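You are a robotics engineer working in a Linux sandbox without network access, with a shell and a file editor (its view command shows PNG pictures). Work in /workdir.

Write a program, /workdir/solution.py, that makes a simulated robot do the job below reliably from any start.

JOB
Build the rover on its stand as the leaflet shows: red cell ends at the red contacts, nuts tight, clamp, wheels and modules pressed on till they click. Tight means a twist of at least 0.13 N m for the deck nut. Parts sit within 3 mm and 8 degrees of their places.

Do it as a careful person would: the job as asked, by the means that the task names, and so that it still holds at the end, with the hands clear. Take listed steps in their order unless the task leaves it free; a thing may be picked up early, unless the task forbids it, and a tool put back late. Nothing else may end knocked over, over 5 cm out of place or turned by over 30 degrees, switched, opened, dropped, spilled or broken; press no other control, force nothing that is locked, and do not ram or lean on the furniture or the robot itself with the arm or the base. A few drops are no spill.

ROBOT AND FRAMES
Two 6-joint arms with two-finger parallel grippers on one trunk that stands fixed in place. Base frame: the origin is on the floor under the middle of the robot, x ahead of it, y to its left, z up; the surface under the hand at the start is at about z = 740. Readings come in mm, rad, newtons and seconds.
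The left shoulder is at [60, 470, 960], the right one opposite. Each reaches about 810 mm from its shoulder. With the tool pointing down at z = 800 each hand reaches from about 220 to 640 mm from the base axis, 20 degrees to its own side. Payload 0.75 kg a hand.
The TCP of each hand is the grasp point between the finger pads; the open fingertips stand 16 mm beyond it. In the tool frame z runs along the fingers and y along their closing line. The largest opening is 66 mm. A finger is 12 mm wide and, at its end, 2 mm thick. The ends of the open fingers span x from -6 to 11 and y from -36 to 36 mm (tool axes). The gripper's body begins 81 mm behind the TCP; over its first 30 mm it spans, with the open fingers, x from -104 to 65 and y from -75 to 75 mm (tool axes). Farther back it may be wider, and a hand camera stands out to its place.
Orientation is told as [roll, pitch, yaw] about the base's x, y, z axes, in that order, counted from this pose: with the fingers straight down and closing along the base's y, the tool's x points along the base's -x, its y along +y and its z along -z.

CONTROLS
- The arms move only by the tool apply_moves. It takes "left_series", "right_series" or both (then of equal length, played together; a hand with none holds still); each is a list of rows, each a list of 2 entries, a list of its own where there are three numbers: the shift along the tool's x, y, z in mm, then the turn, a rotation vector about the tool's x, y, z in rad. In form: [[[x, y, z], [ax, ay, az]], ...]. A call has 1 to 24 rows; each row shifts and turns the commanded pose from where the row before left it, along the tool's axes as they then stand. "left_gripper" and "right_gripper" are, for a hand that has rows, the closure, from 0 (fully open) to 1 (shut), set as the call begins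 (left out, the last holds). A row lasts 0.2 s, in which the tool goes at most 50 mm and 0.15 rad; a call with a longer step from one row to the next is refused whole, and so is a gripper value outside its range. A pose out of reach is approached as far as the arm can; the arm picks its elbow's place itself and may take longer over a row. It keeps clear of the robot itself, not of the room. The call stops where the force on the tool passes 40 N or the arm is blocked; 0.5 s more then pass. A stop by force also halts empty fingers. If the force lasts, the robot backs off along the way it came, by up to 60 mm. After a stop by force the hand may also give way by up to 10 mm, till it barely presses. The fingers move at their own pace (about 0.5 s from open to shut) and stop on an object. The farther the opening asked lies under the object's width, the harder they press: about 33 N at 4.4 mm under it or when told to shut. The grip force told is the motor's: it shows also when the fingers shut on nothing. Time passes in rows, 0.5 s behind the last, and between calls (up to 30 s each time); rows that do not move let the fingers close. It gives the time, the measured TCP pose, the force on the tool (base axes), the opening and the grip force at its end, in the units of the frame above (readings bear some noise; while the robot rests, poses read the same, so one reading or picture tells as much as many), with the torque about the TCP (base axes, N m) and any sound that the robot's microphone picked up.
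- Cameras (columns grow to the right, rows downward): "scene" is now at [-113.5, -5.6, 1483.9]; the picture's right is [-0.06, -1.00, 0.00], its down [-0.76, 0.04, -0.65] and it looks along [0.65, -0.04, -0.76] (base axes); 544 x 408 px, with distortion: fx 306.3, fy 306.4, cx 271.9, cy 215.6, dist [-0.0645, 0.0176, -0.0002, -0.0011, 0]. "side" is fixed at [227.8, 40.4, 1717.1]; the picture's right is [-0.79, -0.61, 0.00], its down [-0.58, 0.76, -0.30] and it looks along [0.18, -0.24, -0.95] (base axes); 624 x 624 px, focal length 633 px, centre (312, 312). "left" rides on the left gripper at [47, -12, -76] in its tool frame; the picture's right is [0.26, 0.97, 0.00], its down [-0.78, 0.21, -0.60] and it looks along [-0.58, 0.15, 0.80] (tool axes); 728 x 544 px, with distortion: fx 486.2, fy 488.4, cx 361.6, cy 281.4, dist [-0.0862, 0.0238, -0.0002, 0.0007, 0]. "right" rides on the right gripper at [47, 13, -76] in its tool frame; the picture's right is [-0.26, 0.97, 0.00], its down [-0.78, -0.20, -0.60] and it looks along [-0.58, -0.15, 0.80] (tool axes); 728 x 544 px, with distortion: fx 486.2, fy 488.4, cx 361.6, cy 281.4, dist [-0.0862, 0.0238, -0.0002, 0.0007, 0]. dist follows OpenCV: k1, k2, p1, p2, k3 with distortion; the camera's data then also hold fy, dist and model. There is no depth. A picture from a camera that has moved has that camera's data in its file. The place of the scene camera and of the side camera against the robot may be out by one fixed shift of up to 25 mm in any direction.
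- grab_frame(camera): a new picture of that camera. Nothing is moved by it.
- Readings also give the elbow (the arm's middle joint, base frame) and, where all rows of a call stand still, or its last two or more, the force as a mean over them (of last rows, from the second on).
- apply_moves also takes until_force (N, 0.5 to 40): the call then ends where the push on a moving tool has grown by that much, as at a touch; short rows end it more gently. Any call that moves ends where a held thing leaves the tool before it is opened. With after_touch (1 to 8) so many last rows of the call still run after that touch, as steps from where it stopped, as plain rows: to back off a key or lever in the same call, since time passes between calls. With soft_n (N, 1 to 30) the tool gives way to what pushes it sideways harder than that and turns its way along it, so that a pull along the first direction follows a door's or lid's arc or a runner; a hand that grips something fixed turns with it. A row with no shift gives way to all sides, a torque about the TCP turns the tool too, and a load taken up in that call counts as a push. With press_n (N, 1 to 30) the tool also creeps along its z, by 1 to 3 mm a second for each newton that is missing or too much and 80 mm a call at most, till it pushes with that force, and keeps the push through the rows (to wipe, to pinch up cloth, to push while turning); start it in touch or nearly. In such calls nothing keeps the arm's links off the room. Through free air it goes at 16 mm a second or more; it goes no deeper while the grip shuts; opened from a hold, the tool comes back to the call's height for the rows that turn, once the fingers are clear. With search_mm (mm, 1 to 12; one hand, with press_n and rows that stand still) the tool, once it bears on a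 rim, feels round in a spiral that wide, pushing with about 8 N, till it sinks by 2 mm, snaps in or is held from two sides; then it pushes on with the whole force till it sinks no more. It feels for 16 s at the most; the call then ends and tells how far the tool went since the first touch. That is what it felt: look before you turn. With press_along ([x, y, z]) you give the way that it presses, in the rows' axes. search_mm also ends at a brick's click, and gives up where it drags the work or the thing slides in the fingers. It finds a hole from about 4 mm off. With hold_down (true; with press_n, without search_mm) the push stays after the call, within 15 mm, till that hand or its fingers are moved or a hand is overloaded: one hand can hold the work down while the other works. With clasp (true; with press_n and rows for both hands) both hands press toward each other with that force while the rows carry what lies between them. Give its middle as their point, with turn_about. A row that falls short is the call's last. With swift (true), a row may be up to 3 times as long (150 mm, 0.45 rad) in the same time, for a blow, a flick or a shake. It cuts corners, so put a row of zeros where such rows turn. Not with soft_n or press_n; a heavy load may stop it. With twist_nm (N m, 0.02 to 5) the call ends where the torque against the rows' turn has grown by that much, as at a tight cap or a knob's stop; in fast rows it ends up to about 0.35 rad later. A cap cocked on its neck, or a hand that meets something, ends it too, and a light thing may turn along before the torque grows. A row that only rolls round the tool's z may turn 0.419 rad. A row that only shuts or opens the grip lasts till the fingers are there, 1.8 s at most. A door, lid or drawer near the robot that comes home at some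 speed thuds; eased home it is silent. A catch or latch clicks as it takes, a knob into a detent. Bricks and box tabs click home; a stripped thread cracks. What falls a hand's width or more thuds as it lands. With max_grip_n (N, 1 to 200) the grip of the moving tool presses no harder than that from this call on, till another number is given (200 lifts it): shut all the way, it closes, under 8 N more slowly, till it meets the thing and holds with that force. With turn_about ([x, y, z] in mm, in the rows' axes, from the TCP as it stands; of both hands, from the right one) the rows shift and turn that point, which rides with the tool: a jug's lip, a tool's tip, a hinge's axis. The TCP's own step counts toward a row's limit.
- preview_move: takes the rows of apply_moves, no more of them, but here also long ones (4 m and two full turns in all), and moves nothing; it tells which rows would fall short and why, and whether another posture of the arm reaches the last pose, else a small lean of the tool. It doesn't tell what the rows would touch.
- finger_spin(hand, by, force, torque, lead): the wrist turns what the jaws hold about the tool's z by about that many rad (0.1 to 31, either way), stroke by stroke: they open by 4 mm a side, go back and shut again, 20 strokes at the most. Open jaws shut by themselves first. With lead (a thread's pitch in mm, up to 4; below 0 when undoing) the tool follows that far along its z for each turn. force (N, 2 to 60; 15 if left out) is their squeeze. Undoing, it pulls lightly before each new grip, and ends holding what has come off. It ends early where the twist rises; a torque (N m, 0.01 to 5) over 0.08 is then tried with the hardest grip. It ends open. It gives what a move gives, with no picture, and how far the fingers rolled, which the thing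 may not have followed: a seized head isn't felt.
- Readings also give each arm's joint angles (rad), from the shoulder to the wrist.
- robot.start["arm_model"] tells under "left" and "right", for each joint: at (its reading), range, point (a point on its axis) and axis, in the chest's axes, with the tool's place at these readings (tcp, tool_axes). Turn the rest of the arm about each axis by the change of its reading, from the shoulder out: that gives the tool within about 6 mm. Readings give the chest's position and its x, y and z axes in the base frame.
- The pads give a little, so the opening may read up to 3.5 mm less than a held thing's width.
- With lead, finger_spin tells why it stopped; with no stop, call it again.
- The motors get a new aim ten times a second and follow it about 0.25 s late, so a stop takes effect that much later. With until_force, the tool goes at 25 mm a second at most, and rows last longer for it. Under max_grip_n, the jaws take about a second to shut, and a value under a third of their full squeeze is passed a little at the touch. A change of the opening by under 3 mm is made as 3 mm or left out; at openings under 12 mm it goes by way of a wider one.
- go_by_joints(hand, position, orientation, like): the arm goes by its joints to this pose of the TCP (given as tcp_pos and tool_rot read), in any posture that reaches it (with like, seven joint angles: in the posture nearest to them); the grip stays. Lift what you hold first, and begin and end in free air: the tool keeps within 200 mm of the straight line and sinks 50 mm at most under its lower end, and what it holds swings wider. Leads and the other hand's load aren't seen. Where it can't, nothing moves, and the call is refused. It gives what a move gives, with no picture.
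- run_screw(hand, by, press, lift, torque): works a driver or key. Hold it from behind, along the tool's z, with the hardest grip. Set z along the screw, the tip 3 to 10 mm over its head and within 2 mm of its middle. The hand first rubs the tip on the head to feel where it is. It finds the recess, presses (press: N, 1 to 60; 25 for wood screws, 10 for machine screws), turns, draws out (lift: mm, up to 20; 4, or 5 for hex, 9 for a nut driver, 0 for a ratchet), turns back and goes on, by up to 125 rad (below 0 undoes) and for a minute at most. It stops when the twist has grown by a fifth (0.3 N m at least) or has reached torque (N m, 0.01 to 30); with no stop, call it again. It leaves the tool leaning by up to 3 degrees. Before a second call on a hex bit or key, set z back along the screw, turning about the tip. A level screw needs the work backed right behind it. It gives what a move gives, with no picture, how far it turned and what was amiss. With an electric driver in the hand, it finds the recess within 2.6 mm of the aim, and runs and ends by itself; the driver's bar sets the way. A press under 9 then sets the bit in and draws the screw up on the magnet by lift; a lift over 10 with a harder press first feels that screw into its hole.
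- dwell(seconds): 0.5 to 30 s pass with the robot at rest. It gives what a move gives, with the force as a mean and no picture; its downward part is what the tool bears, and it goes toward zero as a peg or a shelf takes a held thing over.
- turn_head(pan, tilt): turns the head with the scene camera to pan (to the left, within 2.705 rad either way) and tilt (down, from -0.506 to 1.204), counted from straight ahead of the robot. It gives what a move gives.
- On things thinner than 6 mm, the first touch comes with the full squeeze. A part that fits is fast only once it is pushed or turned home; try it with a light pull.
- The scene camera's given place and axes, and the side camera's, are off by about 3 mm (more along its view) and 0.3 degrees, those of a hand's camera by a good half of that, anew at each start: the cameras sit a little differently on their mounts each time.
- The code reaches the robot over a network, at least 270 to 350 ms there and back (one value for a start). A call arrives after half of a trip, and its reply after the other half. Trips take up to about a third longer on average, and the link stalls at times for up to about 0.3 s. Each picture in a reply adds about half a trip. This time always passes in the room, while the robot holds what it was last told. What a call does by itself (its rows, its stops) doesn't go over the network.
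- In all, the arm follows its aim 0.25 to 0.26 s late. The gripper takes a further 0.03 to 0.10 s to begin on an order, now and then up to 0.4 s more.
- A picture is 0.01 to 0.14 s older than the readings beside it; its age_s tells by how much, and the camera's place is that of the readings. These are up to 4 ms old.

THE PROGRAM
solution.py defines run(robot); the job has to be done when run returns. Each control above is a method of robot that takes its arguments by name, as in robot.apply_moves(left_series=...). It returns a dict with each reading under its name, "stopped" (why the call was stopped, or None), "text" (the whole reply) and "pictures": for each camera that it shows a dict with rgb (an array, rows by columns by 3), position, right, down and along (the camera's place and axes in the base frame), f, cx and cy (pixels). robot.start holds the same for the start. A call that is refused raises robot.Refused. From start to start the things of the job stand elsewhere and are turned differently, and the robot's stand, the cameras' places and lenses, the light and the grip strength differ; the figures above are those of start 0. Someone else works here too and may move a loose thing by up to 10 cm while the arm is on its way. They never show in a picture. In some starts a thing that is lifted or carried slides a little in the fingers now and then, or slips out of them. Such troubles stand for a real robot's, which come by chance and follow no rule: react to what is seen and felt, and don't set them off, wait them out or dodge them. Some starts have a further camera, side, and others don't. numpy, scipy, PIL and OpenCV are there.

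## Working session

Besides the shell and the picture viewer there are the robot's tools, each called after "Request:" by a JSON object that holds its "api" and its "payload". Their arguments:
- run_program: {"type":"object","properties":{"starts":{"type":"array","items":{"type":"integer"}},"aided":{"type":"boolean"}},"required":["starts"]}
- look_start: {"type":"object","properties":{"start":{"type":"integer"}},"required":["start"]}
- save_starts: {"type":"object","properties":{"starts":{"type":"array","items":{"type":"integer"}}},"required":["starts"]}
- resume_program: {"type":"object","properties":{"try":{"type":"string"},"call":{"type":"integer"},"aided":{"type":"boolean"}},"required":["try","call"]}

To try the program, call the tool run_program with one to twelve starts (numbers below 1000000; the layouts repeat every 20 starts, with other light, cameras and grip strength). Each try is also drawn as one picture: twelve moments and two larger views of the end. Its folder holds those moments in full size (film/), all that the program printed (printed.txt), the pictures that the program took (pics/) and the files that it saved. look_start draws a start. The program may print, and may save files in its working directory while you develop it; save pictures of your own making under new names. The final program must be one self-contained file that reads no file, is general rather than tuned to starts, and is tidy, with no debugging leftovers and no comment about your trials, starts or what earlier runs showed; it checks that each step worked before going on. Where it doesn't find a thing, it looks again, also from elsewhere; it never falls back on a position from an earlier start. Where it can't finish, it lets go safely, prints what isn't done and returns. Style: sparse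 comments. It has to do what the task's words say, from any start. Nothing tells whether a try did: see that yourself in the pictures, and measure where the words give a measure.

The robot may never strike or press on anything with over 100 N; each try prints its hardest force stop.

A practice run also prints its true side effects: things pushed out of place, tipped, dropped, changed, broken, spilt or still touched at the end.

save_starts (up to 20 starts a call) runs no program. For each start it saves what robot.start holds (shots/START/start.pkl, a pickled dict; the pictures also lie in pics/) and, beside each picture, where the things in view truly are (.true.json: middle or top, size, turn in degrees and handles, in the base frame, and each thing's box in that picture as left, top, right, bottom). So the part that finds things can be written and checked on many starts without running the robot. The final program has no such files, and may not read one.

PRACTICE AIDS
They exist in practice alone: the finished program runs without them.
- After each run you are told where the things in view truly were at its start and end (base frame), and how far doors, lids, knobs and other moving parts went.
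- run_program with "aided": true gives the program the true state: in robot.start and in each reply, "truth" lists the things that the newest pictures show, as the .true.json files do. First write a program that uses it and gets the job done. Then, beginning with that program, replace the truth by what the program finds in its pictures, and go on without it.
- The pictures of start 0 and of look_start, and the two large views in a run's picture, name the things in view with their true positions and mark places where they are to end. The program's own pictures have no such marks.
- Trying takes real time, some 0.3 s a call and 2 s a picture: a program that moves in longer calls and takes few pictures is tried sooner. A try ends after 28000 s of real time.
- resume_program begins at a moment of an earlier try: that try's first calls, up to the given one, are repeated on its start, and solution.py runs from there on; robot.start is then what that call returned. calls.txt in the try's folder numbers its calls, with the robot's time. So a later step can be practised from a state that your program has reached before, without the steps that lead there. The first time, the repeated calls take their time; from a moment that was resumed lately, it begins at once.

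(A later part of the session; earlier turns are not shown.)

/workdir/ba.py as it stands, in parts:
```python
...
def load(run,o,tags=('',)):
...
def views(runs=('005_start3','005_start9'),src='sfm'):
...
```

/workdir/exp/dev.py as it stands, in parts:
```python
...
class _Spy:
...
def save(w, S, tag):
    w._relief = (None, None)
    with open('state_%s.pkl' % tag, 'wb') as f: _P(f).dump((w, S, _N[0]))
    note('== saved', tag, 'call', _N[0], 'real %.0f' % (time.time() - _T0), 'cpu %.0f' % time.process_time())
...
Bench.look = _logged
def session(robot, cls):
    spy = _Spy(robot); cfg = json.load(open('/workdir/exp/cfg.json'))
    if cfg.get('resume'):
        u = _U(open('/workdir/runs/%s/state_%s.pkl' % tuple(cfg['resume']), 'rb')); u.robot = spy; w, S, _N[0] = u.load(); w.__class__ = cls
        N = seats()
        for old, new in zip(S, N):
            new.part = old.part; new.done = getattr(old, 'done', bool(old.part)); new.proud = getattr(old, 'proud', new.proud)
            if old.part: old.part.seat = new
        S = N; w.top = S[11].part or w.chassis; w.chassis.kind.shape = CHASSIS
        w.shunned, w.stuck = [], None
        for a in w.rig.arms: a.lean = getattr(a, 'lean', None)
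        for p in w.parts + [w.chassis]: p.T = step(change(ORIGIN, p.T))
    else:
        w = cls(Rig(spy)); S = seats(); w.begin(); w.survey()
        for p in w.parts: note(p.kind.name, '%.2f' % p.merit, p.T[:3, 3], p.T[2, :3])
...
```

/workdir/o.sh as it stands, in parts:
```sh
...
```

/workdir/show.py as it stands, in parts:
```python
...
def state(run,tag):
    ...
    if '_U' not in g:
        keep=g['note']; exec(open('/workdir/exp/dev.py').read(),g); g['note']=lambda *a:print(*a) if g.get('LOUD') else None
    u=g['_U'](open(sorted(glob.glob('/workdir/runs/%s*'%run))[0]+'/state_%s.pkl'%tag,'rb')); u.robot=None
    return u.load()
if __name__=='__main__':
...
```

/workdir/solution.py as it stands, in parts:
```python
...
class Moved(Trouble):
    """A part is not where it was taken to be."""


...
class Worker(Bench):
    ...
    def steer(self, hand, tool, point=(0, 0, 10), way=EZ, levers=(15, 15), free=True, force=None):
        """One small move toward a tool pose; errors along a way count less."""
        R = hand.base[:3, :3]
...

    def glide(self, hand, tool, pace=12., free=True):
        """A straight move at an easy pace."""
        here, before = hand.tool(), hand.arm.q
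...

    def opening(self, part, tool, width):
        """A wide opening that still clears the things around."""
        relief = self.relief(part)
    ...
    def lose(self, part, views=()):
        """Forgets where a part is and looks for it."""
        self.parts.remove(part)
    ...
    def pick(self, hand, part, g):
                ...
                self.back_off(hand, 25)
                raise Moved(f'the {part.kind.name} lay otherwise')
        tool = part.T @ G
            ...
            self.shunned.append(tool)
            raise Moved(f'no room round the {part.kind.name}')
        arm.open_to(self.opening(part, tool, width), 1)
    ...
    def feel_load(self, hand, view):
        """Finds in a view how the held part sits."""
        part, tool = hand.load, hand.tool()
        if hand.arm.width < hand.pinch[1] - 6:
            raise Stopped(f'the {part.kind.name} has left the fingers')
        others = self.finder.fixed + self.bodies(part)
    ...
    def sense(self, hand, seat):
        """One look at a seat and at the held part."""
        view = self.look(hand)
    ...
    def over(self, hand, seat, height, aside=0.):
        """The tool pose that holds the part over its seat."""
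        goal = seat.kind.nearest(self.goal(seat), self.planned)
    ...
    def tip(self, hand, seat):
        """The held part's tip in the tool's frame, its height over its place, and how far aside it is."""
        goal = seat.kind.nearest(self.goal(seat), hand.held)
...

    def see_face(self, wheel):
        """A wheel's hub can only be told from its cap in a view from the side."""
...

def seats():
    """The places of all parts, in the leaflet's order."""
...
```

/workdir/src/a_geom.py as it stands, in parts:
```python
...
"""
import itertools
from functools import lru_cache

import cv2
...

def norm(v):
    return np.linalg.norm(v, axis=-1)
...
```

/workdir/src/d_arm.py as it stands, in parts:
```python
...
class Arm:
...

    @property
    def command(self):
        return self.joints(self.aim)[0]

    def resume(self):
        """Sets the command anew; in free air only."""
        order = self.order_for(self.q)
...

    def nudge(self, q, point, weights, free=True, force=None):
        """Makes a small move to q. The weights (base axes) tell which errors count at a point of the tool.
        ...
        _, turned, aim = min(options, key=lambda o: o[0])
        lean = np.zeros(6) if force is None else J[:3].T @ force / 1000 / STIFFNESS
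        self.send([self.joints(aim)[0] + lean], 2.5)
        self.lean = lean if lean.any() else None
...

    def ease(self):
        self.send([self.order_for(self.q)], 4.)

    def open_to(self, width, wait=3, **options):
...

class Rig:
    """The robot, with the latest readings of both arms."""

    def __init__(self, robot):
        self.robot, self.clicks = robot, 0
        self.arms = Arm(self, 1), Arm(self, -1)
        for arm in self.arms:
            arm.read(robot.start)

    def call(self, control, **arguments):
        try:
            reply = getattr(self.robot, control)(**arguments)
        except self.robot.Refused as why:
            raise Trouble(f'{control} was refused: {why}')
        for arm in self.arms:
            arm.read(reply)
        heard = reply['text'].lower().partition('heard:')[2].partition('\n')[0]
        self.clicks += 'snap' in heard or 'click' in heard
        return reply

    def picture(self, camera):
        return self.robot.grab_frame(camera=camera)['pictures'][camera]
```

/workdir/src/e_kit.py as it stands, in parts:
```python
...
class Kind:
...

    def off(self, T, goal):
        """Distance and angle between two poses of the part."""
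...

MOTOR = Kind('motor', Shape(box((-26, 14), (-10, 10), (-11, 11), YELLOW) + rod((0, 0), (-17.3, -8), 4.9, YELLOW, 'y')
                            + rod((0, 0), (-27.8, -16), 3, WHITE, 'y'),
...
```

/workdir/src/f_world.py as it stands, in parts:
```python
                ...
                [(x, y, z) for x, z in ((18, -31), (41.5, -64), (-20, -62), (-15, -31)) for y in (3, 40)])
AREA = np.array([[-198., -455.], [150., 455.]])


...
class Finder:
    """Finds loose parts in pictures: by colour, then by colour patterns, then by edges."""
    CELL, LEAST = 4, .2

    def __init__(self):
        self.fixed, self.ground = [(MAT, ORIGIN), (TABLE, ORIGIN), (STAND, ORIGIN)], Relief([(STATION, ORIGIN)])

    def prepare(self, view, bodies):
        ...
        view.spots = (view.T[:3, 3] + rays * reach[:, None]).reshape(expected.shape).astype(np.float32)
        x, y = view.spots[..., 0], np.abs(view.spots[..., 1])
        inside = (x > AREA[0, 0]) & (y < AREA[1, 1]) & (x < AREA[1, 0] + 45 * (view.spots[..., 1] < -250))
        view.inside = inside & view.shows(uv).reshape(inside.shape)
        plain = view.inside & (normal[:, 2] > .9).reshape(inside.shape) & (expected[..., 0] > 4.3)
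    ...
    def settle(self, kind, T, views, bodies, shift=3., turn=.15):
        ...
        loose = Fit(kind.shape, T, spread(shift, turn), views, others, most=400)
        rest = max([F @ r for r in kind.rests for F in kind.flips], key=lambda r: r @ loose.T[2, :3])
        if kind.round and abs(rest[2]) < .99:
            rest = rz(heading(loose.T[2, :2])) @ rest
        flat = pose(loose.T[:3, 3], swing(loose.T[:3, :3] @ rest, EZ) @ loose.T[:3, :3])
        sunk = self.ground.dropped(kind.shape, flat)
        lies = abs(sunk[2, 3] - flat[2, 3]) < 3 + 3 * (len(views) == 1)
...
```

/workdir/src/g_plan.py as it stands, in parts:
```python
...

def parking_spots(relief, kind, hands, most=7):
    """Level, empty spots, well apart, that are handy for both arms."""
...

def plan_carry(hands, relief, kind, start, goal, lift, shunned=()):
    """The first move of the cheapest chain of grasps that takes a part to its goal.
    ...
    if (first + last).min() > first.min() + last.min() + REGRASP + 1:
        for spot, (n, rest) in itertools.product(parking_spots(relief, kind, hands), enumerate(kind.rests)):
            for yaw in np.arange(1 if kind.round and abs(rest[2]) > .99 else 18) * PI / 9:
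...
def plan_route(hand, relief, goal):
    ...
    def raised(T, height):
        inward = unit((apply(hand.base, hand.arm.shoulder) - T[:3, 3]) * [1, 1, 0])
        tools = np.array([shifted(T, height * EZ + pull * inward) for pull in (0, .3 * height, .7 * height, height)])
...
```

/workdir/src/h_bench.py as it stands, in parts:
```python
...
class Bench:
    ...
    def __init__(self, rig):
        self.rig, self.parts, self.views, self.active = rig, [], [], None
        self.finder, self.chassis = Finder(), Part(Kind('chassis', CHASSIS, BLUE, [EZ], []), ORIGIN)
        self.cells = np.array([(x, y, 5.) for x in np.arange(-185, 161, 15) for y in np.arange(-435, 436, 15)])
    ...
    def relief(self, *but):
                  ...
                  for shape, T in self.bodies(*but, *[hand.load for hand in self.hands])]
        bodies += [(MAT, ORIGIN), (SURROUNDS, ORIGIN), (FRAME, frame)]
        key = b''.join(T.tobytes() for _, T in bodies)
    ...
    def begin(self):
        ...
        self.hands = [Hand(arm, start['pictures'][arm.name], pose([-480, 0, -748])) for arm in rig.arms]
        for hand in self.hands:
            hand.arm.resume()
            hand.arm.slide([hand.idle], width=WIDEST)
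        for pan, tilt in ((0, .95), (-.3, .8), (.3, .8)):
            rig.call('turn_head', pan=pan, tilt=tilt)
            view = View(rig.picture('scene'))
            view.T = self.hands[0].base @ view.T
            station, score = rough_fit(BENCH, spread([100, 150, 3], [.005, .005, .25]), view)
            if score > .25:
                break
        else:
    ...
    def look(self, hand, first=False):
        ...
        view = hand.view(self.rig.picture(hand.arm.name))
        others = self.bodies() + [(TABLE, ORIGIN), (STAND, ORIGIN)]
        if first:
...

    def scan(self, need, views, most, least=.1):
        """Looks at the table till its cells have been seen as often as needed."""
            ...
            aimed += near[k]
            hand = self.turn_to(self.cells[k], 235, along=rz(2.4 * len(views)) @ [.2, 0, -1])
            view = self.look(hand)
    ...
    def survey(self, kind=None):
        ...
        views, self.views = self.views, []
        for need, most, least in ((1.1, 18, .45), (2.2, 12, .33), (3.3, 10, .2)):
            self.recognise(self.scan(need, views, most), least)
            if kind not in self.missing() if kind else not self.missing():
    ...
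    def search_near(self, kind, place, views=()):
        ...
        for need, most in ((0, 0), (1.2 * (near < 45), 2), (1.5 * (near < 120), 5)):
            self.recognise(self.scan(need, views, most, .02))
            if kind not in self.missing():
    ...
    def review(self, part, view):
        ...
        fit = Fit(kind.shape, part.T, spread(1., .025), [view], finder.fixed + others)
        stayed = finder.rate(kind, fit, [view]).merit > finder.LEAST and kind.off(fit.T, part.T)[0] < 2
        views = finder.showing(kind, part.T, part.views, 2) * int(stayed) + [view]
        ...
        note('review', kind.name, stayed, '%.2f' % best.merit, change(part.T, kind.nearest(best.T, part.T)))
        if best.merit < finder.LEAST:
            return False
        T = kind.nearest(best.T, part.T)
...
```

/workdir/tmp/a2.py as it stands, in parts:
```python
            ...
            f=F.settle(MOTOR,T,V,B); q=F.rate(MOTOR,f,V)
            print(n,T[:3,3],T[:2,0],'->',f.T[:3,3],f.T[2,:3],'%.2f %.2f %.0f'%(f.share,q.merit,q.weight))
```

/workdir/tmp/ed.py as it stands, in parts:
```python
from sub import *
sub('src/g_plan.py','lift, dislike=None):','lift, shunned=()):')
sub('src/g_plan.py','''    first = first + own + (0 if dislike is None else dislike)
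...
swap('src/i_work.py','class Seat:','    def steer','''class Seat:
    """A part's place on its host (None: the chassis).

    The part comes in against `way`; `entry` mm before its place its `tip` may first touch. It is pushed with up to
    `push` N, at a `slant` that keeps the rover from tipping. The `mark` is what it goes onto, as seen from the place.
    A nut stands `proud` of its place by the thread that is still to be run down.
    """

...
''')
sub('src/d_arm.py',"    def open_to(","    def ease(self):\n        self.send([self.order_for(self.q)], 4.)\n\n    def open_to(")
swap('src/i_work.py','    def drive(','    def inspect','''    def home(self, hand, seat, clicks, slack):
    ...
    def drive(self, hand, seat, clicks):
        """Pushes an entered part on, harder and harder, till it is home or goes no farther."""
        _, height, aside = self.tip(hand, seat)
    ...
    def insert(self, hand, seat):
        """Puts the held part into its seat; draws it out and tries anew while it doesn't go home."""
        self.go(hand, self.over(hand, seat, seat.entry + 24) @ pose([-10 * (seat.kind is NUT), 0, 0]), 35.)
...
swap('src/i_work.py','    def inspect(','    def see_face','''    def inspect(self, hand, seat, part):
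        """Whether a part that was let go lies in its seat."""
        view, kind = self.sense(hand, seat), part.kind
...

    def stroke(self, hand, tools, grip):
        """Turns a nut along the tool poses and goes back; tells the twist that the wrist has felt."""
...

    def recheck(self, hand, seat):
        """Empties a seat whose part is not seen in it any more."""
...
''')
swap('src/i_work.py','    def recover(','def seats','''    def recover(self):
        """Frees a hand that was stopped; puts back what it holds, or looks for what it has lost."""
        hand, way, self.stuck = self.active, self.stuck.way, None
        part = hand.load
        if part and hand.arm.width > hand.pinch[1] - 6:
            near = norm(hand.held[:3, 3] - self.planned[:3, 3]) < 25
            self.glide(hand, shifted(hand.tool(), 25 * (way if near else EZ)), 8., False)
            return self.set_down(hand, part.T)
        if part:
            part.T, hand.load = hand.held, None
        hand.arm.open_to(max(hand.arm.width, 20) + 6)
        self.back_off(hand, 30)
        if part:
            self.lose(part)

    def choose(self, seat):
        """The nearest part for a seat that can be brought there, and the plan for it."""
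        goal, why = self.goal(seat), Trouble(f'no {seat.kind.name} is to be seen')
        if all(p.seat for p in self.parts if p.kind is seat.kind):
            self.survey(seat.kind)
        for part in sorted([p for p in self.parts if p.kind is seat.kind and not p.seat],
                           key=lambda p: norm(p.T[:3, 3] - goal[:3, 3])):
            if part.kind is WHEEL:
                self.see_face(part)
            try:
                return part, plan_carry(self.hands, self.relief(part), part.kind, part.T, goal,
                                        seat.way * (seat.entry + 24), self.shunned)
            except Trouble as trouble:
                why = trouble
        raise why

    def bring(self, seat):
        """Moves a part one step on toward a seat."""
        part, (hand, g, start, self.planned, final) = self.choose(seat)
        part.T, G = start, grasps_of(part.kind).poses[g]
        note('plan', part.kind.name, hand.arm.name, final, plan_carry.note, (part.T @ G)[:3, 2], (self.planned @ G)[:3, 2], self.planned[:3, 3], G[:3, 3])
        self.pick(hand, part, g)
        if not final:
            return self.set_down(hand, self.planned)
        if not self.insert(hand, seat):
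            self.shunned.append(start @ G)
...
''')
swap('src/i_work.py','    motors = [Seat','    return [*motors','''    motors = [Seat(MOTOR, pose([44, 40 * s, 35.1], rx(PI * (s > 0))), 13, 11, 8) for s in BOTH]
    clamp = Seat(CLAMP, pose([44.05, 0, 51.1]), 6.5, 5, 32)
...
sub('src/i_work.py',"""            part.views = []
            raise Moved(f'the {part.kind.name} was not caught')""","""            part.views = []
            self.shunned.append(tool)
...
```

```bash
cd /workdir
W=150 ./o.sh 026_start0 | awk '$1>=35 && $1<=150' | grep -v -e " load " | head -90
```

```text
 35 deck 0.56 [ 22.02 275.35 14.37] [-0. -0. 1.]
 35 motor 0.86 [ 0.79 -140.01 11.02] [-0. -0. 1.]
 35 motor 0.70 [ 0.78 140.3 10.81] [ 0. -0. -1.]
 35 cell 1.00 [ 65.24 150.28 8.96] [ 1. -0. -0.]
 35 cell 0.99 [105.07 150.07 9.01] [ 1. -0. 0.]
 35 controller 0.86 [-125.1 326.48 13.57] [-0. -0. 1.]
 35 driver 0.89 [-122.03 196.34 13.51] [ 0. -0. 1.]
 35 wheel 0.65 [ -89.54 -141.81 26.86] [1. 0. 0.]
 35 wheel 0.58 [-88.93 142.17 25.86] [1. 0. 0.]
 35 range sensor 0.91 [ 67.23 -283.11 11.55] [ 1. -0. 0.]
 35 clamp 1.23 [109.04 -92.12 4.97] [0. 0. 1.]
 35 sounder 0.47 [ 130.14 -264.41 11.39] [-0. 0. 1.]
 35 spacer 1.20 [ -53.98 -322.38 16.99] [0. 0. 1.]
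 35 spacer 1.04 [ -83.04 -273.39 17. ] [-0. -0. 1.]
 35 spacer 0.98 [ 94.01 -261.34 17.01] [ 0. -0. 1.]
 35 spacer 0.62 [-154.64 -200.85 -3.4 ] [ 1. -0. -0.]
 35 nut 0.71 [ -49.07 -260.4 9.16] [ 0.04 -0.02 1. ]
 35 nut 0.66 [ -97.06 -210.35 8.92] [ 0.04 -0.02 1. ]
 35 nut 0.66 [ -49.01 -210.29 9. ] [0.04 0. 1. ]
 35 nut 0.60 [-124.03 -327.41 9.28] [ 0. -0.02 1. ]
 35 missing []
 35 == saved s call 35 real 90 cpu 27
 35 plan motor right True ((1.230889622402739), 0) [ 0.17 0. -0.98] [ 0.17 -0. -0.98] [ 43.91 -39.9 35.1 ] [-17.51 0. 19.73]
 45 at grasp [ 0.39 -0.44 0.64 0. -0.01 -0. ] [-1.3 -0.8 1.7]
 46 width 18.9 20
 51 to 19.5 0 19.50 [0.61 0.21 0. ] [0. 0.4 2. ]
 53 to 17.0 0 17.12 [0.2 0.42 0. ] [1.3 0.5 1.3]
 54 to 14.7 0 15.32 [0.35 0.21 0. ] [0.4 1.2 0.3]
 55 to 12.5 0 13.65 [0.42 0.24 0. ] [1. 1.1 1.1]
 56 to 10.0 0 9.94 [ 0.43 -0.26 0. ] [ 0.5 -0.7 0.8]
 57 to 6.9 0.0 8.00 [ 0.85 -0.14 0. ] [-0.8 -0.4 3.3]
 58 to 5.0 0.0 7.78 [ 2.05 -0.14 0. ] [-1.3 -1.5 4.6]
 59 to 4.8 1.5 5.95 [ 1.47 -0.15 0. ] [1. 0. 9.3]
 61 seated False ((7.089906675641224), ([3.1 , 0.79, 0. ]))
 62 to 4.1 0.0 6.40 [2.52 0.07 0. ] [2.5 1.6 5.5]
 63 to 3.4 1.5 6.41 [3.46 0.36 0. ] [-4.1 -3.6 8.4]
 65 seated False ((7.088420941525449), ([4.9, 0.8, 0. ]))
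 69 to 19.5 0 19.97 [-0.13 0.5 0. ] [-3.9 -3. 0.6]
 71 to 17.0 0 18.11 [-0.04 0.28 0. ] [2.2 1.4 0.2]
 72 to 14.7 0 15.77 [-0.09 0.39 0. ] [-2.2 -0.8 1.3]
 73 to 12.5 0 12.55 [0.34 0.09 0. ] [-1.2 -1.1 0.9]
 74 to 10.0 0 9.04 [ 0.32 -0.11 0. ] [-1.3 -2. 0.3]
 75 to 6.0 0.0 7.26 [0.74 0.17 0. ] [-2.6 -2.1 2.6]
 76 to 4.3 0.0 7.20 [0.97 0.14 0. ] [-4.3 -3.2 5.9]
 77 to 4.2 1.5 7.22 [2.3 0.26 0. ] [-3.9 -3.6 5.9]
 78 to 4.2 3.0 4.25 [1.36 0.18 0. ] [-0.6 -0.4 8.8]
 80 seated False ((4.1927998668751165), ([2.43, 0.6 , 0. ]))
 81 to 1.2 0.0 3.93 [2.8 0.17 0. ] [1.7 0. 6.5]
 82 to 0.9 1.5 4.04 [3.22 0.11 0. ] [-0.4 0.7 8.2]
 84 seated False ((6.691933161781435), ([5.77, 0.78, 0. ]))
 88 to 19.5 0 19.50 [-0.4 -0.33 0. ] [-3.8 -2.8 0. ]
 90 to 17.0 0 18.85 [0.65 0.69 0. ] [1.5 0.8 1.1]
 91 to 14.7 0 14.62 [-0.44 0.06 0. ] [-3.6 -2.8 -0.3]
 92 to 12.5 0 12.32 [0.22 0.3 0. ] [-3.5 -3.4 1.7]
 93 to 10.0 0 10.69 [ 1.07 -0.15 0. ] [1.5 1.2 0.2]
 94 to 9.2 0.0 9.33 [ 0.46 -0.17 0. ] [2.1 1.5 0.4]
 95 to 6.3 0.0 7.32 [ 0.35 -0.21 0. ] [-1. 0. 6.5]
 96 to 4.3 0.0 7.19 [ 1.17 -0.17 0. ] [-3.1 -1.4 11. ]
 98 seated False ((7.544785356600347), ([1.79, 0.75, 0. ]))
 99 to 4.5 0.0 7.42 [1.52 0.31 0. ] [-6. -3.4 3.1]
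100 to 4.4 1.5 7.38 [1.69 0.27 0. ] [-4.4 -4.1 7. ]
101 to 4.4 3.0 3.72 [0.35 0.29 0. ] [ 0.7 0.9 11.7]
103 seated False ((6.159032117934579), ([2.33, 0.81, 0. ]))
115 plan motor right True ((1.2266783923792586), 0) [ 0. -0. -1.] [-0. 0. -1.] [ 44.62 -39.67 35.1 ] [-8.7 0. 20.5]
125 at grasp [ 0.28 -0.49 0.52 -0. -0. 0.01] [-0.2 -0.6 1. ]
126 width 18.9 20
131 to 19.5 0 18.60 [-0.67 -0.18 0. ] [0.3 0.5 0.6]
133 to 17.0 0 16.41 [-0.33 -0.11 0. ] [0.1 0.6 1.6]
134 to 14.7 0 14.27 [-0.47 -0.22 0. ] [0.5 0. 0.9]
135 to 12.5 0 12.30 [-0.01 0.06 0. ] [0.1 0.5 1. ]
136 to 10.0 0 9.61 [-0.26 -0.21 0. ] [-0.2 -0.8 0.5]
137 to 6.6 0.0 6.32 [-0.17 -0.26 0. ] [-0.3 0.2 1.4]
138 to 3.3 0.0 2.99 [0.26 0.04 0. ] [ 0.1 -0.1 0.9]
139 to -0.0 0.0 -0.47 [0.25 0.5 0. ] [ 0.2 -0.2 1.2]
141 seated False ((-0.1605386861237008), ([0.43, 0.1 , 0. ]))
146 inspect (139, (0.52), ([ 0.21, 0.41, -0.02, -3.24, 0.55, 2.62])) (131, (0.64), ([ 0.17, 0.41, -0.01, -12.68, 14.76, 1.25]))
146 DONE motor
146 == saved 0 call 146 real 183 cpu 37
146 plan motor right True ((2.2565884670140988), 0) [ 0.5 -0. -0.87] [ 0.5 0. -0.87] [44.33 40.49 35.1 ] [-22.36 0. -18.84]
```

```bash
cd /workdir && for s in 0 1 2 3 5; do echo "== $s"; W=130 ./o.sh 026_start$s | grep -e TROUBLE -e awkward -e "seated False" -e " >> " | grep -v -e snap -e "range sensor had" -e "no range" | grep -v -E "seated False \(\((-?0|1)\.[0-6]" | head -14; grep DONE runs/026_start$s/out.txt | awk '{printf "%s:%d ", substr($3,1,3), $1-p; p=$1} END{print ""}'; done
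```

```text
== 0
 61 seated False ((7.089906675641224), ([3.1 , 0.79, 0. ]))
 65 seated False ((7.088420941525449), ([4.9, 0.8, 0. ]))
 80 seated False ((4.1927998668751165), ([2.43, 0.6 , 0. ]))
 84 seated False ((6.691933161781435), ([5.77, 0.78, 0. ]))
 98 seated False ((7.544785356600347), ([1.79, 0.75, 0. ]))
103 seated False ((6.159032117934579), ([2.33, 0.81, 0. ]))
173 seated False ((8.497896016578643), ([4.05, 3.05, 0. ]))
174 seated False ((8.584848829093303), ([4.15, 3.09, 0. ]))
189 seated False ((7.224097270103314), ([3.15, 2.81, 0. ]))
194 seated False ((7.122998793336741), ([3.76, 3.83, 0. ]))
423 seated False ((0.8022982914288228), ([-0.68, 0.2 , 0. ]))
515 TROUBLE no room round the spacer
599 seated False ((0.8488124404065651), ([-0.02, -0.59, 0. ]))
1261 >> apply_moves None ['heard: pop']
mot:146 mot:69 cla:38 whe:46 whe:42 cel:33 cel:54 spa:37 spa:106 spa:33 spa:30 dec:34 nut:142 nut:129 nut:115 nut:110 con:64 dri:39 sou:35 ran:83 
== 1
 90 seated False ((8.61555829150381), ([2.56, 0.71, 0. ]))
 93 seated False ((9.952549526219826), ([3.96, 0.8 , 0. ]))
147 seated False ((2.086452886590777), ([-0.26, -0.04, 0. ]))
151 seated False ((0.8011021863750081), ([-0.25, -0.29, 0. ]))
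328 seated False ((0.8915863355968838), ([0.63, 0.08, 0. ]))
369 seated False ((0.9655297879761768), ([0.25, 0.48, 0. ]))
mot:113 mot:43 cla:52 whe:45 whe:39 cel:41 cel:41 spa:35 spa:39 spa:32 spa:30 dec:33 nut:158 nut:112 nut:104 nut:119 con:38 dri:33 sou:57 
== 2
 65 seated False ((5.303088470093666), ([ 0.59, -0.98, 0. ]))
281 TROUBLE the cell had moved
313 seated False ((0.7570980682152779), ([0.6 , 0.74, 0. ]))
372 seated False ((0.8522561037834571), ([-0.29, -0.58, 0. ]))
799 seated False ((0.9196003007219673), ([ 1.24, -0.14, 0. ]))
1035 seated False ((-0.7216266012638215), ([ 0.34, -1.04, 0. ]))
mot:72 mot:59 cla:37 whe:36 whe:41 cel:73 cel:59 spa:45 spa:32 spa:33 spa:35 dec:34 nut:221 nut:125 nut:111 nut:119 con:60 dri:33 sou:36 
== 3
 89 seated False ((1.923446695187927), ([0.37, 0.64, 0. ]))
127 seated False ((8.125307053019924), ([ 4.58, -0.97, 0. ]))
132 seated False ((5.848233667092007), ([ 5.47, -1.64, 0. ]))
146 seated False ((6.098627238876698), ([ 2.87, -1.46, 0. ]))
150 seated False ((5.730673458660945), ([ 5.19, -1.6 , 0. ]))
166 seated False ((5.697662340577345), ([ 5.34, -1.61, 0. ]))
167 seated False ((5.677210551597064), ([ 5.39, -1.6 , 0. ]))
217 TROUBLE no grasp reaches the clamp
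217 TROUBLE no grasp reaches the clamp
217 TROUBLE no grasp reaches the clamp
217 TROUBLE no grasp reaches the clamp
217 TROUBLE no grasp reaches the clamp
217 TROUBLE no grasp reaches the clamp
217 TROUBLE no grasp reaches the clamp
mot:98 mot:119 
== 5
243 seated False ((0.8873588873178093), ([-0.11, 0.3 , 0. ]))
351 seated False ((1.8202367334192004), ([0.77, 0.33, 0. ]))
353 seated False ((0.8776126627323855), ([0.97, 0.45, 0. ]))
413 seated False ((0.7216126115270569), ([0.32, 0.04, 0. ]))
895 seated False ((0.7459514257170525), ([-1.21, -1.34, 0. ]))
1137 TROUBLE the nut was not seen from there
1295 awkward [0.] [3.1]
mot:71 mot:33 cla:34 whe:38 whe:39 cel:33 cel:36 spa:33 spa:41 spa:31 spa:29 dec:34 nut:140 nut:278 nut:148 nut:149 con:55 dri:36 sou:87 ran:66 
```

```bash
cd /workdir && cat > tmp/x.py <<'E'
import re,glob
for f in sorted(glob.glob('/workdir/runs/026*/out.txt')):
    L=open(f).read().replace('np.float64','').replace('array','').splitlines(); n=0; row=[]
    for l in L:
        if 'DONE motor' in l: n+=1
        if n==2: break
        m=re.search(r' to (\S+) (\S+) (\S+) \[(.*?)\]',l)
        if m:
            h=float(m[3]); a=list(map(float,m[4].split()))
            if 7.5<h<13 or m[2]!='0' and len(row)<5: row.append('%.1f(%.1f,%.1f)'%(h,a[0],a[1]))
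        if 'seated' in l and row: print(f[14:24],n,' '.join(row[:6]),'=>',re.sub(r'\s+',' ',l[l.index('(('):])[:8]); row=[]
        if 'inspect' in l: print('      ',re.sub(r'\s+',' ',l)[:170])
E
python3 tmp/x.py | grep -v -E "^026_start. . [0-9]\.[0-9]\(([2-9]|1\.[5-9])" | cut -c1-170
```

```text
026_start0 0 9.9(0.4,-0.3) 8.0(0.8,-0.1) 7.8(2.0,-0.1) 6.0(1.5,-0.1) => ((7.0899
026_start0 0 12.6(0.3,0.1) 9.0(0.3,-0.1) 7.3(0.7,0.2) 7.2(1.0,0.1) 7.2(2.3,0.3) => ((4.1927
026_start0 0 12.3(0.2,0.3) 10.7(1.1,-0.1) 9.3(0.5,-0.2) 7.3(0.3,-0.2) 7.2(1.2,-0.2) => ((7.5447
026_start0 0 12.3(-0.0,0.1) 9.6(-0.3,-0.2) 6.3(-0.2,-0.3) 3.0(0.3,0.0) -0.5(0.2,0.5) => ((-0.160
       146 inspect (139, (0.52), ([ 0.21, 0.41, -0.02, -3.24, 0.55, 2.62])) (131, (0.64), ([ 0.17, 0.41, -0.01, -12.68, 14.76, 1.25]))
026_start0 1 12.8(-0.8,-0.2) 11.2(0.5,1.1) 10.0(0.7,1.7) 8.7(1.4,2.1) 7.9(1.6,1.9) => ((8.4978
026_start0 1 12.6(-0.3,0.4) 11.0(-0.0,0.3) 9.5(-0.1,0.5) 8.2(0.9,0.7) 7.8(2.2,1.8) => ((7.2240
026_start0 1 11.7(-0.4,-0.5) 8.9(-0.1,-0.6) 6.5(-0.3,-0.6) 5.5(-0.8,0.9) 4.2(0.1,0.9) => ((-0.647
       215 inspect (138, (0.53), ([0.01, 0.42, 0.02, 2.45, 3.58, 4.05])) (138, (0.52), ([ 0.02, 0.43, -0.03, 3.27, 16.4 , 5.42]))
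026_start1 0 12.5(-0.7,-1.0) 12.0(0.1,-0.3) 9.9(-0.3,-0.6) 8.8(1.1,0.9) 8.6(1.5,1.1) => ((8.6155
026_start1 0 9.9(0.4,0.2) 7.8(0.0,1.0) 7.7(0.0,1.1) 1.2(-1.7,-0.4) -0.8(-1.5,-0.3) => ((-0.442
       113 inspect (141, (0.49), ([ 0.38, 0.44, -0.05, -0.48, -3.07, 3.87])) (138, (0.56), ([ 0.53, 0.53, -1.59, -16.32, -13.54, -0.61]))
026_start1 1 12.8(0.1,0.6) 10.2(-0.2,0.1) 9.5(0.0,0.2) 4.4(0.5,1.1) 1.4(0.2,0.7) => ((2.0864
026_start1 1 2.4(1.0,0.2) 0.7(1.0,-0.1) => ((0.8011
       156 inspect (151, (0.51), ([ 0.18, 0.4 , 0.06, -5.31, 2.28, -3.89])) (126, (0.71), ([ 0.02, 0.41, -2. , -43.13, 66.99, -8.4 ]))
026_start1 0 12.1(1.6,0.1) 11.8(1.8,-0.3) 9.9(0.7,-0.3) 7.3(-0.1,-0.4) 4.2(0.3,-0.7) => ((1.4098
        79 inspect (135, (0.61), ([ 0.06, 0.18, 0.06, 0.58, -3.13, 2.4 ])) (175, (0.57), ([ 0.15, 0.02, 0.08, -19.51, -26.84, -3.46]))
026_start2 0 12.4(-1.2,-0.8) 9.1(0.3,-0.3) 6.7(0.4,-0.0) 5.2(0.8,0.1) 5.1(0.9,0.0) => ((5.3030
026_start2 0 0.0(-0.6,1.1) => ((0.0626
        72 inspect (118, (0.53), ([-0.23, -0.19, -0.13, 1.86, -4.21, 6.11])) (118, (0.65), ([ -0.23, 0.02, 0.53, 45.81, -17.21, 8.77]))
026_start2 1 8.5(-1.1,1.4) 7.5(-0.6,1.4) 5.9(-0.5,1.3) 4.4(-0.7,1.1) 3.2(-0.6,1.3) => ((0.1922
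       131 inspect (123, (0.47), ([-0.51, 0.46, 0.04, -1.8 , 2.37, 1.65])) (123, (0.51), ([ -1.47, 1.07, -2.73, 0.47, -23.17, 1.87]))
026_start3 0 9.7(-0.1,-0.6) 8.5(0.2,0.1) 6.1(0.7,-0.6) 3.3(0.5,-0.4) -0.3(0.7,-0.6) => ((1.9234
        98 inspect (150, (0.54), ([-0.6 , -0.4 , -0.11, -0.16, -3.68, 1.14])) (150, (0.56), ([ -0.36, -0.37, -0.47, -4.38, -36.96, -5.12]))
026_start3 1 10.9(1.8,-0.4) 9.0(1.1,-0.4) 8.6(1.2,-0.5) 8.7(1.8,-0.7) 7.8(2.4,-0.7) => ((8.1253
026_start3 1 10.0(-0.2,-0.7) 5.5(-1.4,-0.0) 4.6(-1.0,-1.1) 3.7(-0.8,-1.1) => ((6.0986
026_start3 1 12.9(-0.2,-0.1) 9.9(1.1,-1.0) 8.5(2.1,-1.0) 7.0(2.0,-1.2) 4.7(2.2,-1.1) => ((5.6976
026_start3 1 11.5(0.5,-0.2) 11.3(0.9,-0.1) 11.3(1.1,-0.0) 11.2(1.1,0.1) 8.2(-2.0,0.3) => ((0.3300
       217 inspect (180, (0.47), ([-0.32, -0.44, 0.14, 9.05, 1.22, 4.15])) (178, (0.48), ([-0.4 , -0.48, 0.12, 21.99, -4.15, 4.43]))
026_start5 0 11.6(-1.0,-0.3) 9.7(-0.3,0.3) 6.8(-0.5,-0.1) 5.0(-0.7,-0.8) 5.0(-0.4,-0.6) => ((-0.107
        71 inspect (118, (0.57), ([-0.46, -0.29, -0.19, 1.71, -3.95, 0.76])) (133, (0.61), ([-0.47, -0.17, -1.23, 2.39, -2.17, 0.33]))
026_start5 1 12.5(0.2,-0.5) 9.6(-0.0,0.3) 7.3(0.2,0.6) 5.0(0.8,0.0) 3.8(0.6,-1.1) => ((-0.040
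       104 inspect (149, (0.56), ([-0.57, -0.4 , 0.13, 1.5 , 3.14, 4.12])) (150, (0.58), ([-0.35, -0.4 , 0.55, 10.11, 30.69, -0.24]))
```

```bash
cd /workdir && cp -r src src_026 && cat sub.py && cat > tmp/e.py <<'E'
import sys; sys.path.insert(0,'/workdir')
from sub import *
# ---- geometry
sub('src/a_geom.py','''def norm(v):''','''def spun(T, a):
    return pose(T[:3, 3], rz(a) @ T[:3, :3])


def norm(v):''')
# ---- arm
sub('src/d_arm.py','''        lean = np.zeros(6) if force is None else J[:3].T @ force / 1000 / STIFFNESS
''','''        lean = J[:3].T @ force / 1000 / STIFFNESS
''')
sub('src/d_arm.py','def nudge(self, q, point, weights, free=True, force=None):','def nudge(self, q, point, weights, free, force):')
sub('src/d_arm.py','''    def ease(self):
        self.send([self.order_for(self.q)], 4.)
''','''    def ease(self, force=0 * EZ, **options):
        """Stops pushing, but for a force."""
        self.send([self.order_for(self.q) + self.jacobian(self.q)[:3].T @ force / 1000 / STIFFNESS], 4., **options)
''')
swap('src/d_arm.py','class Rig:','ZZZ' if 0 else None,'''class Rig:
    """The robot, with the latest readings of both arms and the catches heard to take (1) or to let go (-1)."""

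    def __init__(self, robot):
        self.robot, self.catches = robot, []
        self.arms = Arm(self, 1), Arm(self, -1)
        for arm in self.arms:
            arm.read(robot.start)

    def ask(self, control, **arguments):
        try:
            reply = getattr(self.robot, control)(**arguments)
        except self.robot.Refused as why:
            raise Trouble(f'{control} was refused: {why}')
        heard = reply['text'].lower().partition('heard:')[2].partition('\\n')[0]
        self.catches += [-1 if sound == 'pop' else 1 for sound in re.findall('snap|click|pop', heard)]
        return reply

    def call(self, control, **arguments):
        reply = self.ask(control, **arguments)
        for arm in self.arms:
            arm.read(reply)
        return reply

    def picture(self, camera):
        return self.ask('grab_frame', camera=camera)['pictures'][camera]
''') if 0 else None
s=open('src/d_arm.py').read(); s=s[:s.index('class Rig:')]+'''class Rig:
    """The robot, with the latest readings of both arms and the catches heard to take (1) or to let go (-1)."""

    def __init__(self, robot):
        self.robot, self.catches = robot, []
        self.arms = Arm(self, 1), Arm(self, -1)
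        for arm in self.arms:
            arm.read(robot.start)

    def ask(self, control, **arguments):
        try:
            reply = getattr(self.robot, control)(**arguments)
        except self.robot.Refused as why:
            raise Trouble(f'{control} was refused: {why}')
        heard = reply['text'].lower().partition('heard:')[2].partition('\\n')[0]
        self.catches += [-1 if sound == 'pop' else 1 for sound in re.findall('snap|click|pop', heard)]
        return reply

    def call(self, control, **arguments):
        reply = self.ask(control, **arguments)
        for arm in self.arms:
            arm.read(reply)
        return reply

    def picture(self, camera):
        return self.ask('grab_frame', camera=camera)['pictures'][camera]
'''; open('src/d_arm.py','w').write(s)
sub('src/a_geom.py','import itertools\n','import itertools\nimport re\n')
# ---- kit
sub('src/e_kit.py','''    def off(self, T, goal):''','''    def levelled(self, T):
        """The pose turned the least so that the part can rest in it."""
        rest = max([F @ r for r in self.rests for F in self.flips], key=lambda r: r @ T[2, :3])
        if self.round and abs(rest[2]) < .99:
            rest = rz(heading(T[2, :2])) @ rest
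        return pose(T[:3, 3], swing(T[:3, :3] @ rest, EZ) @ T[:3, :3])

    def off(self, T, goal):''')
sub('src/e_kit.py','''MOTOR = Kind(''','''BODY = Kind('chassis', CHASSIS, BLUE, [EZ], [((*at, 33), EX, 4.7) for at in STUDS[2:]])
MOTOR = Kind(''')
# ---- world
sub('src/f_world.py','''        rest = max([F @ r for r in kind.rests for F in kind.flips], key=lambda r: r @ loose.T[2, :3])
        if kind.round and abs(rest[2]) < .99:
            rest = rz(heading(loose.T[2, :2])) @ rest
        flat = pose(loose.T[:3, 3], swing(loose.T[:3, :3] @ rest, EZ) @ loose.T[:3, :3])
''','''        flat = kind.levelled(loose.T)
''')
sub('src/f_world.py','''        self.fixed, self.ground = [(MAT, ORIGIN), (TABLE, ORIGIN), (STAND, ORIGIN)], Relief([(STATION, ORIGIN)])
''','''        self.table, self.ground = ORIGIN, Relief([(STATION, ORIGIN)])

    @property
    def fixed(self):
        return [(MAT, ORIGIN), (TABLE, self.table), (STAND, ORIGIN)]
''')
sub('src/f_world.py','''        x, y = view.spots[..., 0], np.abs(view.spots[..., 1])
        inside = (x > AREA[0, 0]) & (y < AREA[1, 1]) & (x < AREA[1, 0] + 45 * (view.spots[..., 1] < -250))
''','''        x, y, z = np.moveaxis(apply(inv(self.table), view.spots), -1, 0)
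        inside = ((x > -198) | (np.abs(z) < 1)) & (np.abs(y) < 455) & (x < 150 + 45 * (y < -250))
''')
sub('src/f_world.py','''AREA = np.array([[-198., -455.], [150., 455.]])
''','')
# ---- plan
swap('src/g_plan.py','def parking_spots(','def plan_carry(','''def parking_spots(relief, kind, handy_for, most=7):
    """Empty spots of the mat, well apart, that lie near all of some points."""
    P = np.array([(x, y, 0.) for x in np.arange(-121, 120, 8) for y in np.arange(-336, 337, 8)])
    ring = np.array([(r * np.cos(a), r * np.sin(a), 0) for r in spaced(0, kind.size * .9, 6) for a in np.arange(24) * PI / 12])
    P = P[np.all([np.abs(relief.under(P[:, None] + ring, layer)).max(1) < .5 for layer in (0, 2)], 0)]
    cost = np.max([norm(P - point) for point in handy_for], 0)
    cost += relief.under(P[:, None] + ring * (1 + 25 / kind.size), 3).max(1) * 2
    spots = []
    while len(spots) < most and (cost < np.inf).any():
        spots.append(P[cost.argmin()])
        cost = np.where(norm(P - spots[-1]) < 50 + 12 * len(spots), np.inf, cost)
    return spots


''')
sub('src/g_plan.py','''        for spot, (n, rest) in itertools.product(parking_spots(relief, kind, hands), enumerate(kind.rests)):''',
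'''        spots = parking_spots(relief, kind, [hand.shoulder for hand in hands])
        for spot, (n, rest) in itertools.product(spots, enumerate(kind.rests)):''')
sub('src/g_plan.py','unit((apply(hand.base, hand.arm.shoulder) - T[:3, 3]) * [1, 1, 0])','unit((hand.shoulder - T[:3, 3]) * [1, 1, 0])')
sub('src/f_world.py','''    @property
    def held(self):''','''    @property
    def shoulder(self):
        return apply(self.base, self.arm.shoulder)

    @property
    def held(self):''')
# ---- bench
sub('src/h_bench.py',"Part(Kind('chassis', CHASSIS, BLUE, [EZ], []), ORIGIN)","Part(BODY, ORIGIN)")
sub('src/h_bench.py',"(SURROUNDS, ORIGIN), (FRAME","(SURROUNDS, self.finder.table), (FRAME")
sub('src/h_bench.py',"self.bodies() + [(TABLE, ORIGIN), (STAND, ORIGIN)]","self.bodies() + self.finder.fixed[1:]")
sub('src/h_bench.py','''        for hand in self.hands:
            for k in range(5):
                self.turn_to(np.array([-20, hand.side * (70 - 20 * k), 0]), 290 - 15 * k, [hand], rz(2. * k) @ [.1 * k, 0, -1])
                view = self.look(hand, True)
                if view.sure:
                    self.views.append(view)
                    break
            else:
                raise Trouble(f'the {hand.arm.name} hand does not find the station')
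''','''        self.views = [self.find_station(hand, True) for hand in self.hands]

    def find_station(self, hand, first=False):
        for k in range(5):
            self.turn_to(np.array([-20, hand.side * (70 - 20 * k), 0]), 290 - 15 * k, [hand], rz(2. * k) @ [.1 * k, 0, -1])
            view = self.look(hand, first)
            if view.sure:
                return view
        raise Trouble(f'the {hand.arm.name} hand does not find the station')
''')
sub('src/h_bench.py','def scan(self, need, views, most, least=.1):','def scan(self, need, views, most, slant, least=.1):')
sub('src/h_bench.py','rz(2.4 * len(views)) @ [.2, 0, -1]','rz(2.4 * len(views)) @ [slant, 0, -1]')
sub('src/h_bench.py','''        for need, most, least in ((1.1, 18, .45), (2.2, 12, .33), (3.3, 10, .2)):
            self.recognise(self.scan(need, views, most), least)''','''        for need, most, slant, least in ((1.1, 18, .2, .45), (2.2, 12, .45, .33), (3.3, 10, .6, .2)):
            self.recognise(self.scan(need, views, most, slant), least)''')
sub('src/h_bench.py','self.scan(need, views, most, .02)','self.scan(need, views, most, .45, .02)')
sub('src/h_bench.py','''        stayed = finder.rate(kind, fit, [view]).merit > finder.LEAST and kind.off(fit.T, part.T)[0] < 2''',
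'''        stayed = finder.rate(kind, fit, [view]).merit > finder.FAINT and kind.off(fit.T, part.T)[0] < 2''')
sub('src/h_bench.py','''        if best.merit < finder.LEAST:
            return False''','''        if best.merit < (finder.FAINT if stayed and best is found[-1] else finder.LEAST):
            return False''')
sub('src/f_world.py','CELL, LEAST = 4, .2','CELL, LEAST, FAINT = 4, .2, .09')
E
python3 tmp/e.py && cat > src/i_work.py <<'E'


# ---------------------------------------------------------------- handling parts

THREAD, LEAD = 5., .8 / 2 / PI


class Moved(Trouble):
    """A part is not where it was taken to be."""


class Seat:
    """A part's place on its host (None: the chassis).

    The part comes in against `way`. Its `tip` may first touch `entry` mm before its place, and it is past all rims
    `inside` mm before it. It is pushed with up to `push` N, at a `slant` that keeps the rover from tipping. The
    `mark` is what it goes onto, as seen from the place. A nut stands `proud` by the thread still to be run down.
    """

    def __init__(self, kind, T, entry, tip, push, host=None, mark=None, way=EZ, slant=0 * EZ, inside=None):
        self.kind, self.T, self.entry, self.tip, self.push = kind, T, entry, tip, push
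        self.host, self.mark, self.way, self.slant = host, mark, way, slant
        self.clicks, self.inside = push > 20, inside or max(entry - 2.5, .8)
        self.empty()

    def empty(self):
        self.part, self.done, self.proud = None, False, THREAD * (self.kind is NUT)


class Handler(Bench):
    """Takes parts up and lays them down."""

    def __init__(self, rig):
        super().__init__(rig)
        self.shunned = []

    def steer(self, hand, tool, point=(0, 0, 10), way=EZ, levers=(15, 15), free=True, force=0 * EZ):
        """One small move toward a tool pose; errors along a way count less."""
        R = hand.base[:3, :3]
        along = np.outer(way @ R, way @ R)
        across = np.eye(3) - along
        weights = block_diag(across + .4 * along, levers[0] * across + levers[1] * along)
        hand.arm.nudge(hand.joints(tool), point, weights, free, force @ R)

    def glide(self, hand, tool, pace=12., free=True):
        """A straight move at an easy pace."""
        here, before = hand.tool(), hand.arm.q
        parts = np.linspace(0, 1, 2 + int(norm(tool[:3, 3] - here[:3, 3]) / 15))[1:]
        hand.arm.slide([hand.joints(blend(here, tool, f)) for f in parts], pace)
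        if free:
            hand.arm.learn(before, True)

    def opening(self, part, tool, width):
        """A wide opening that still clears the things around."""
        relief = self.relief(part)
        for gap in (16, 12, 9, 7):
            if crowding(relief, tool[None], width, min(width + gap + 1, WIDEST))[0] < 0:
                return min(width + gap, WIDEST)
        return width + 5

    def back_off(self, hand, distance=45.):
        here = hand.tool()
        for lean in (0, .5, 1):
            tool = shifted(here, unit(-here[:3, 2] + lean * EZ) * distance)
            if strain(hand, tool[None])[0] < np.inf:
                return self.glide(hand, tool, 15., False)
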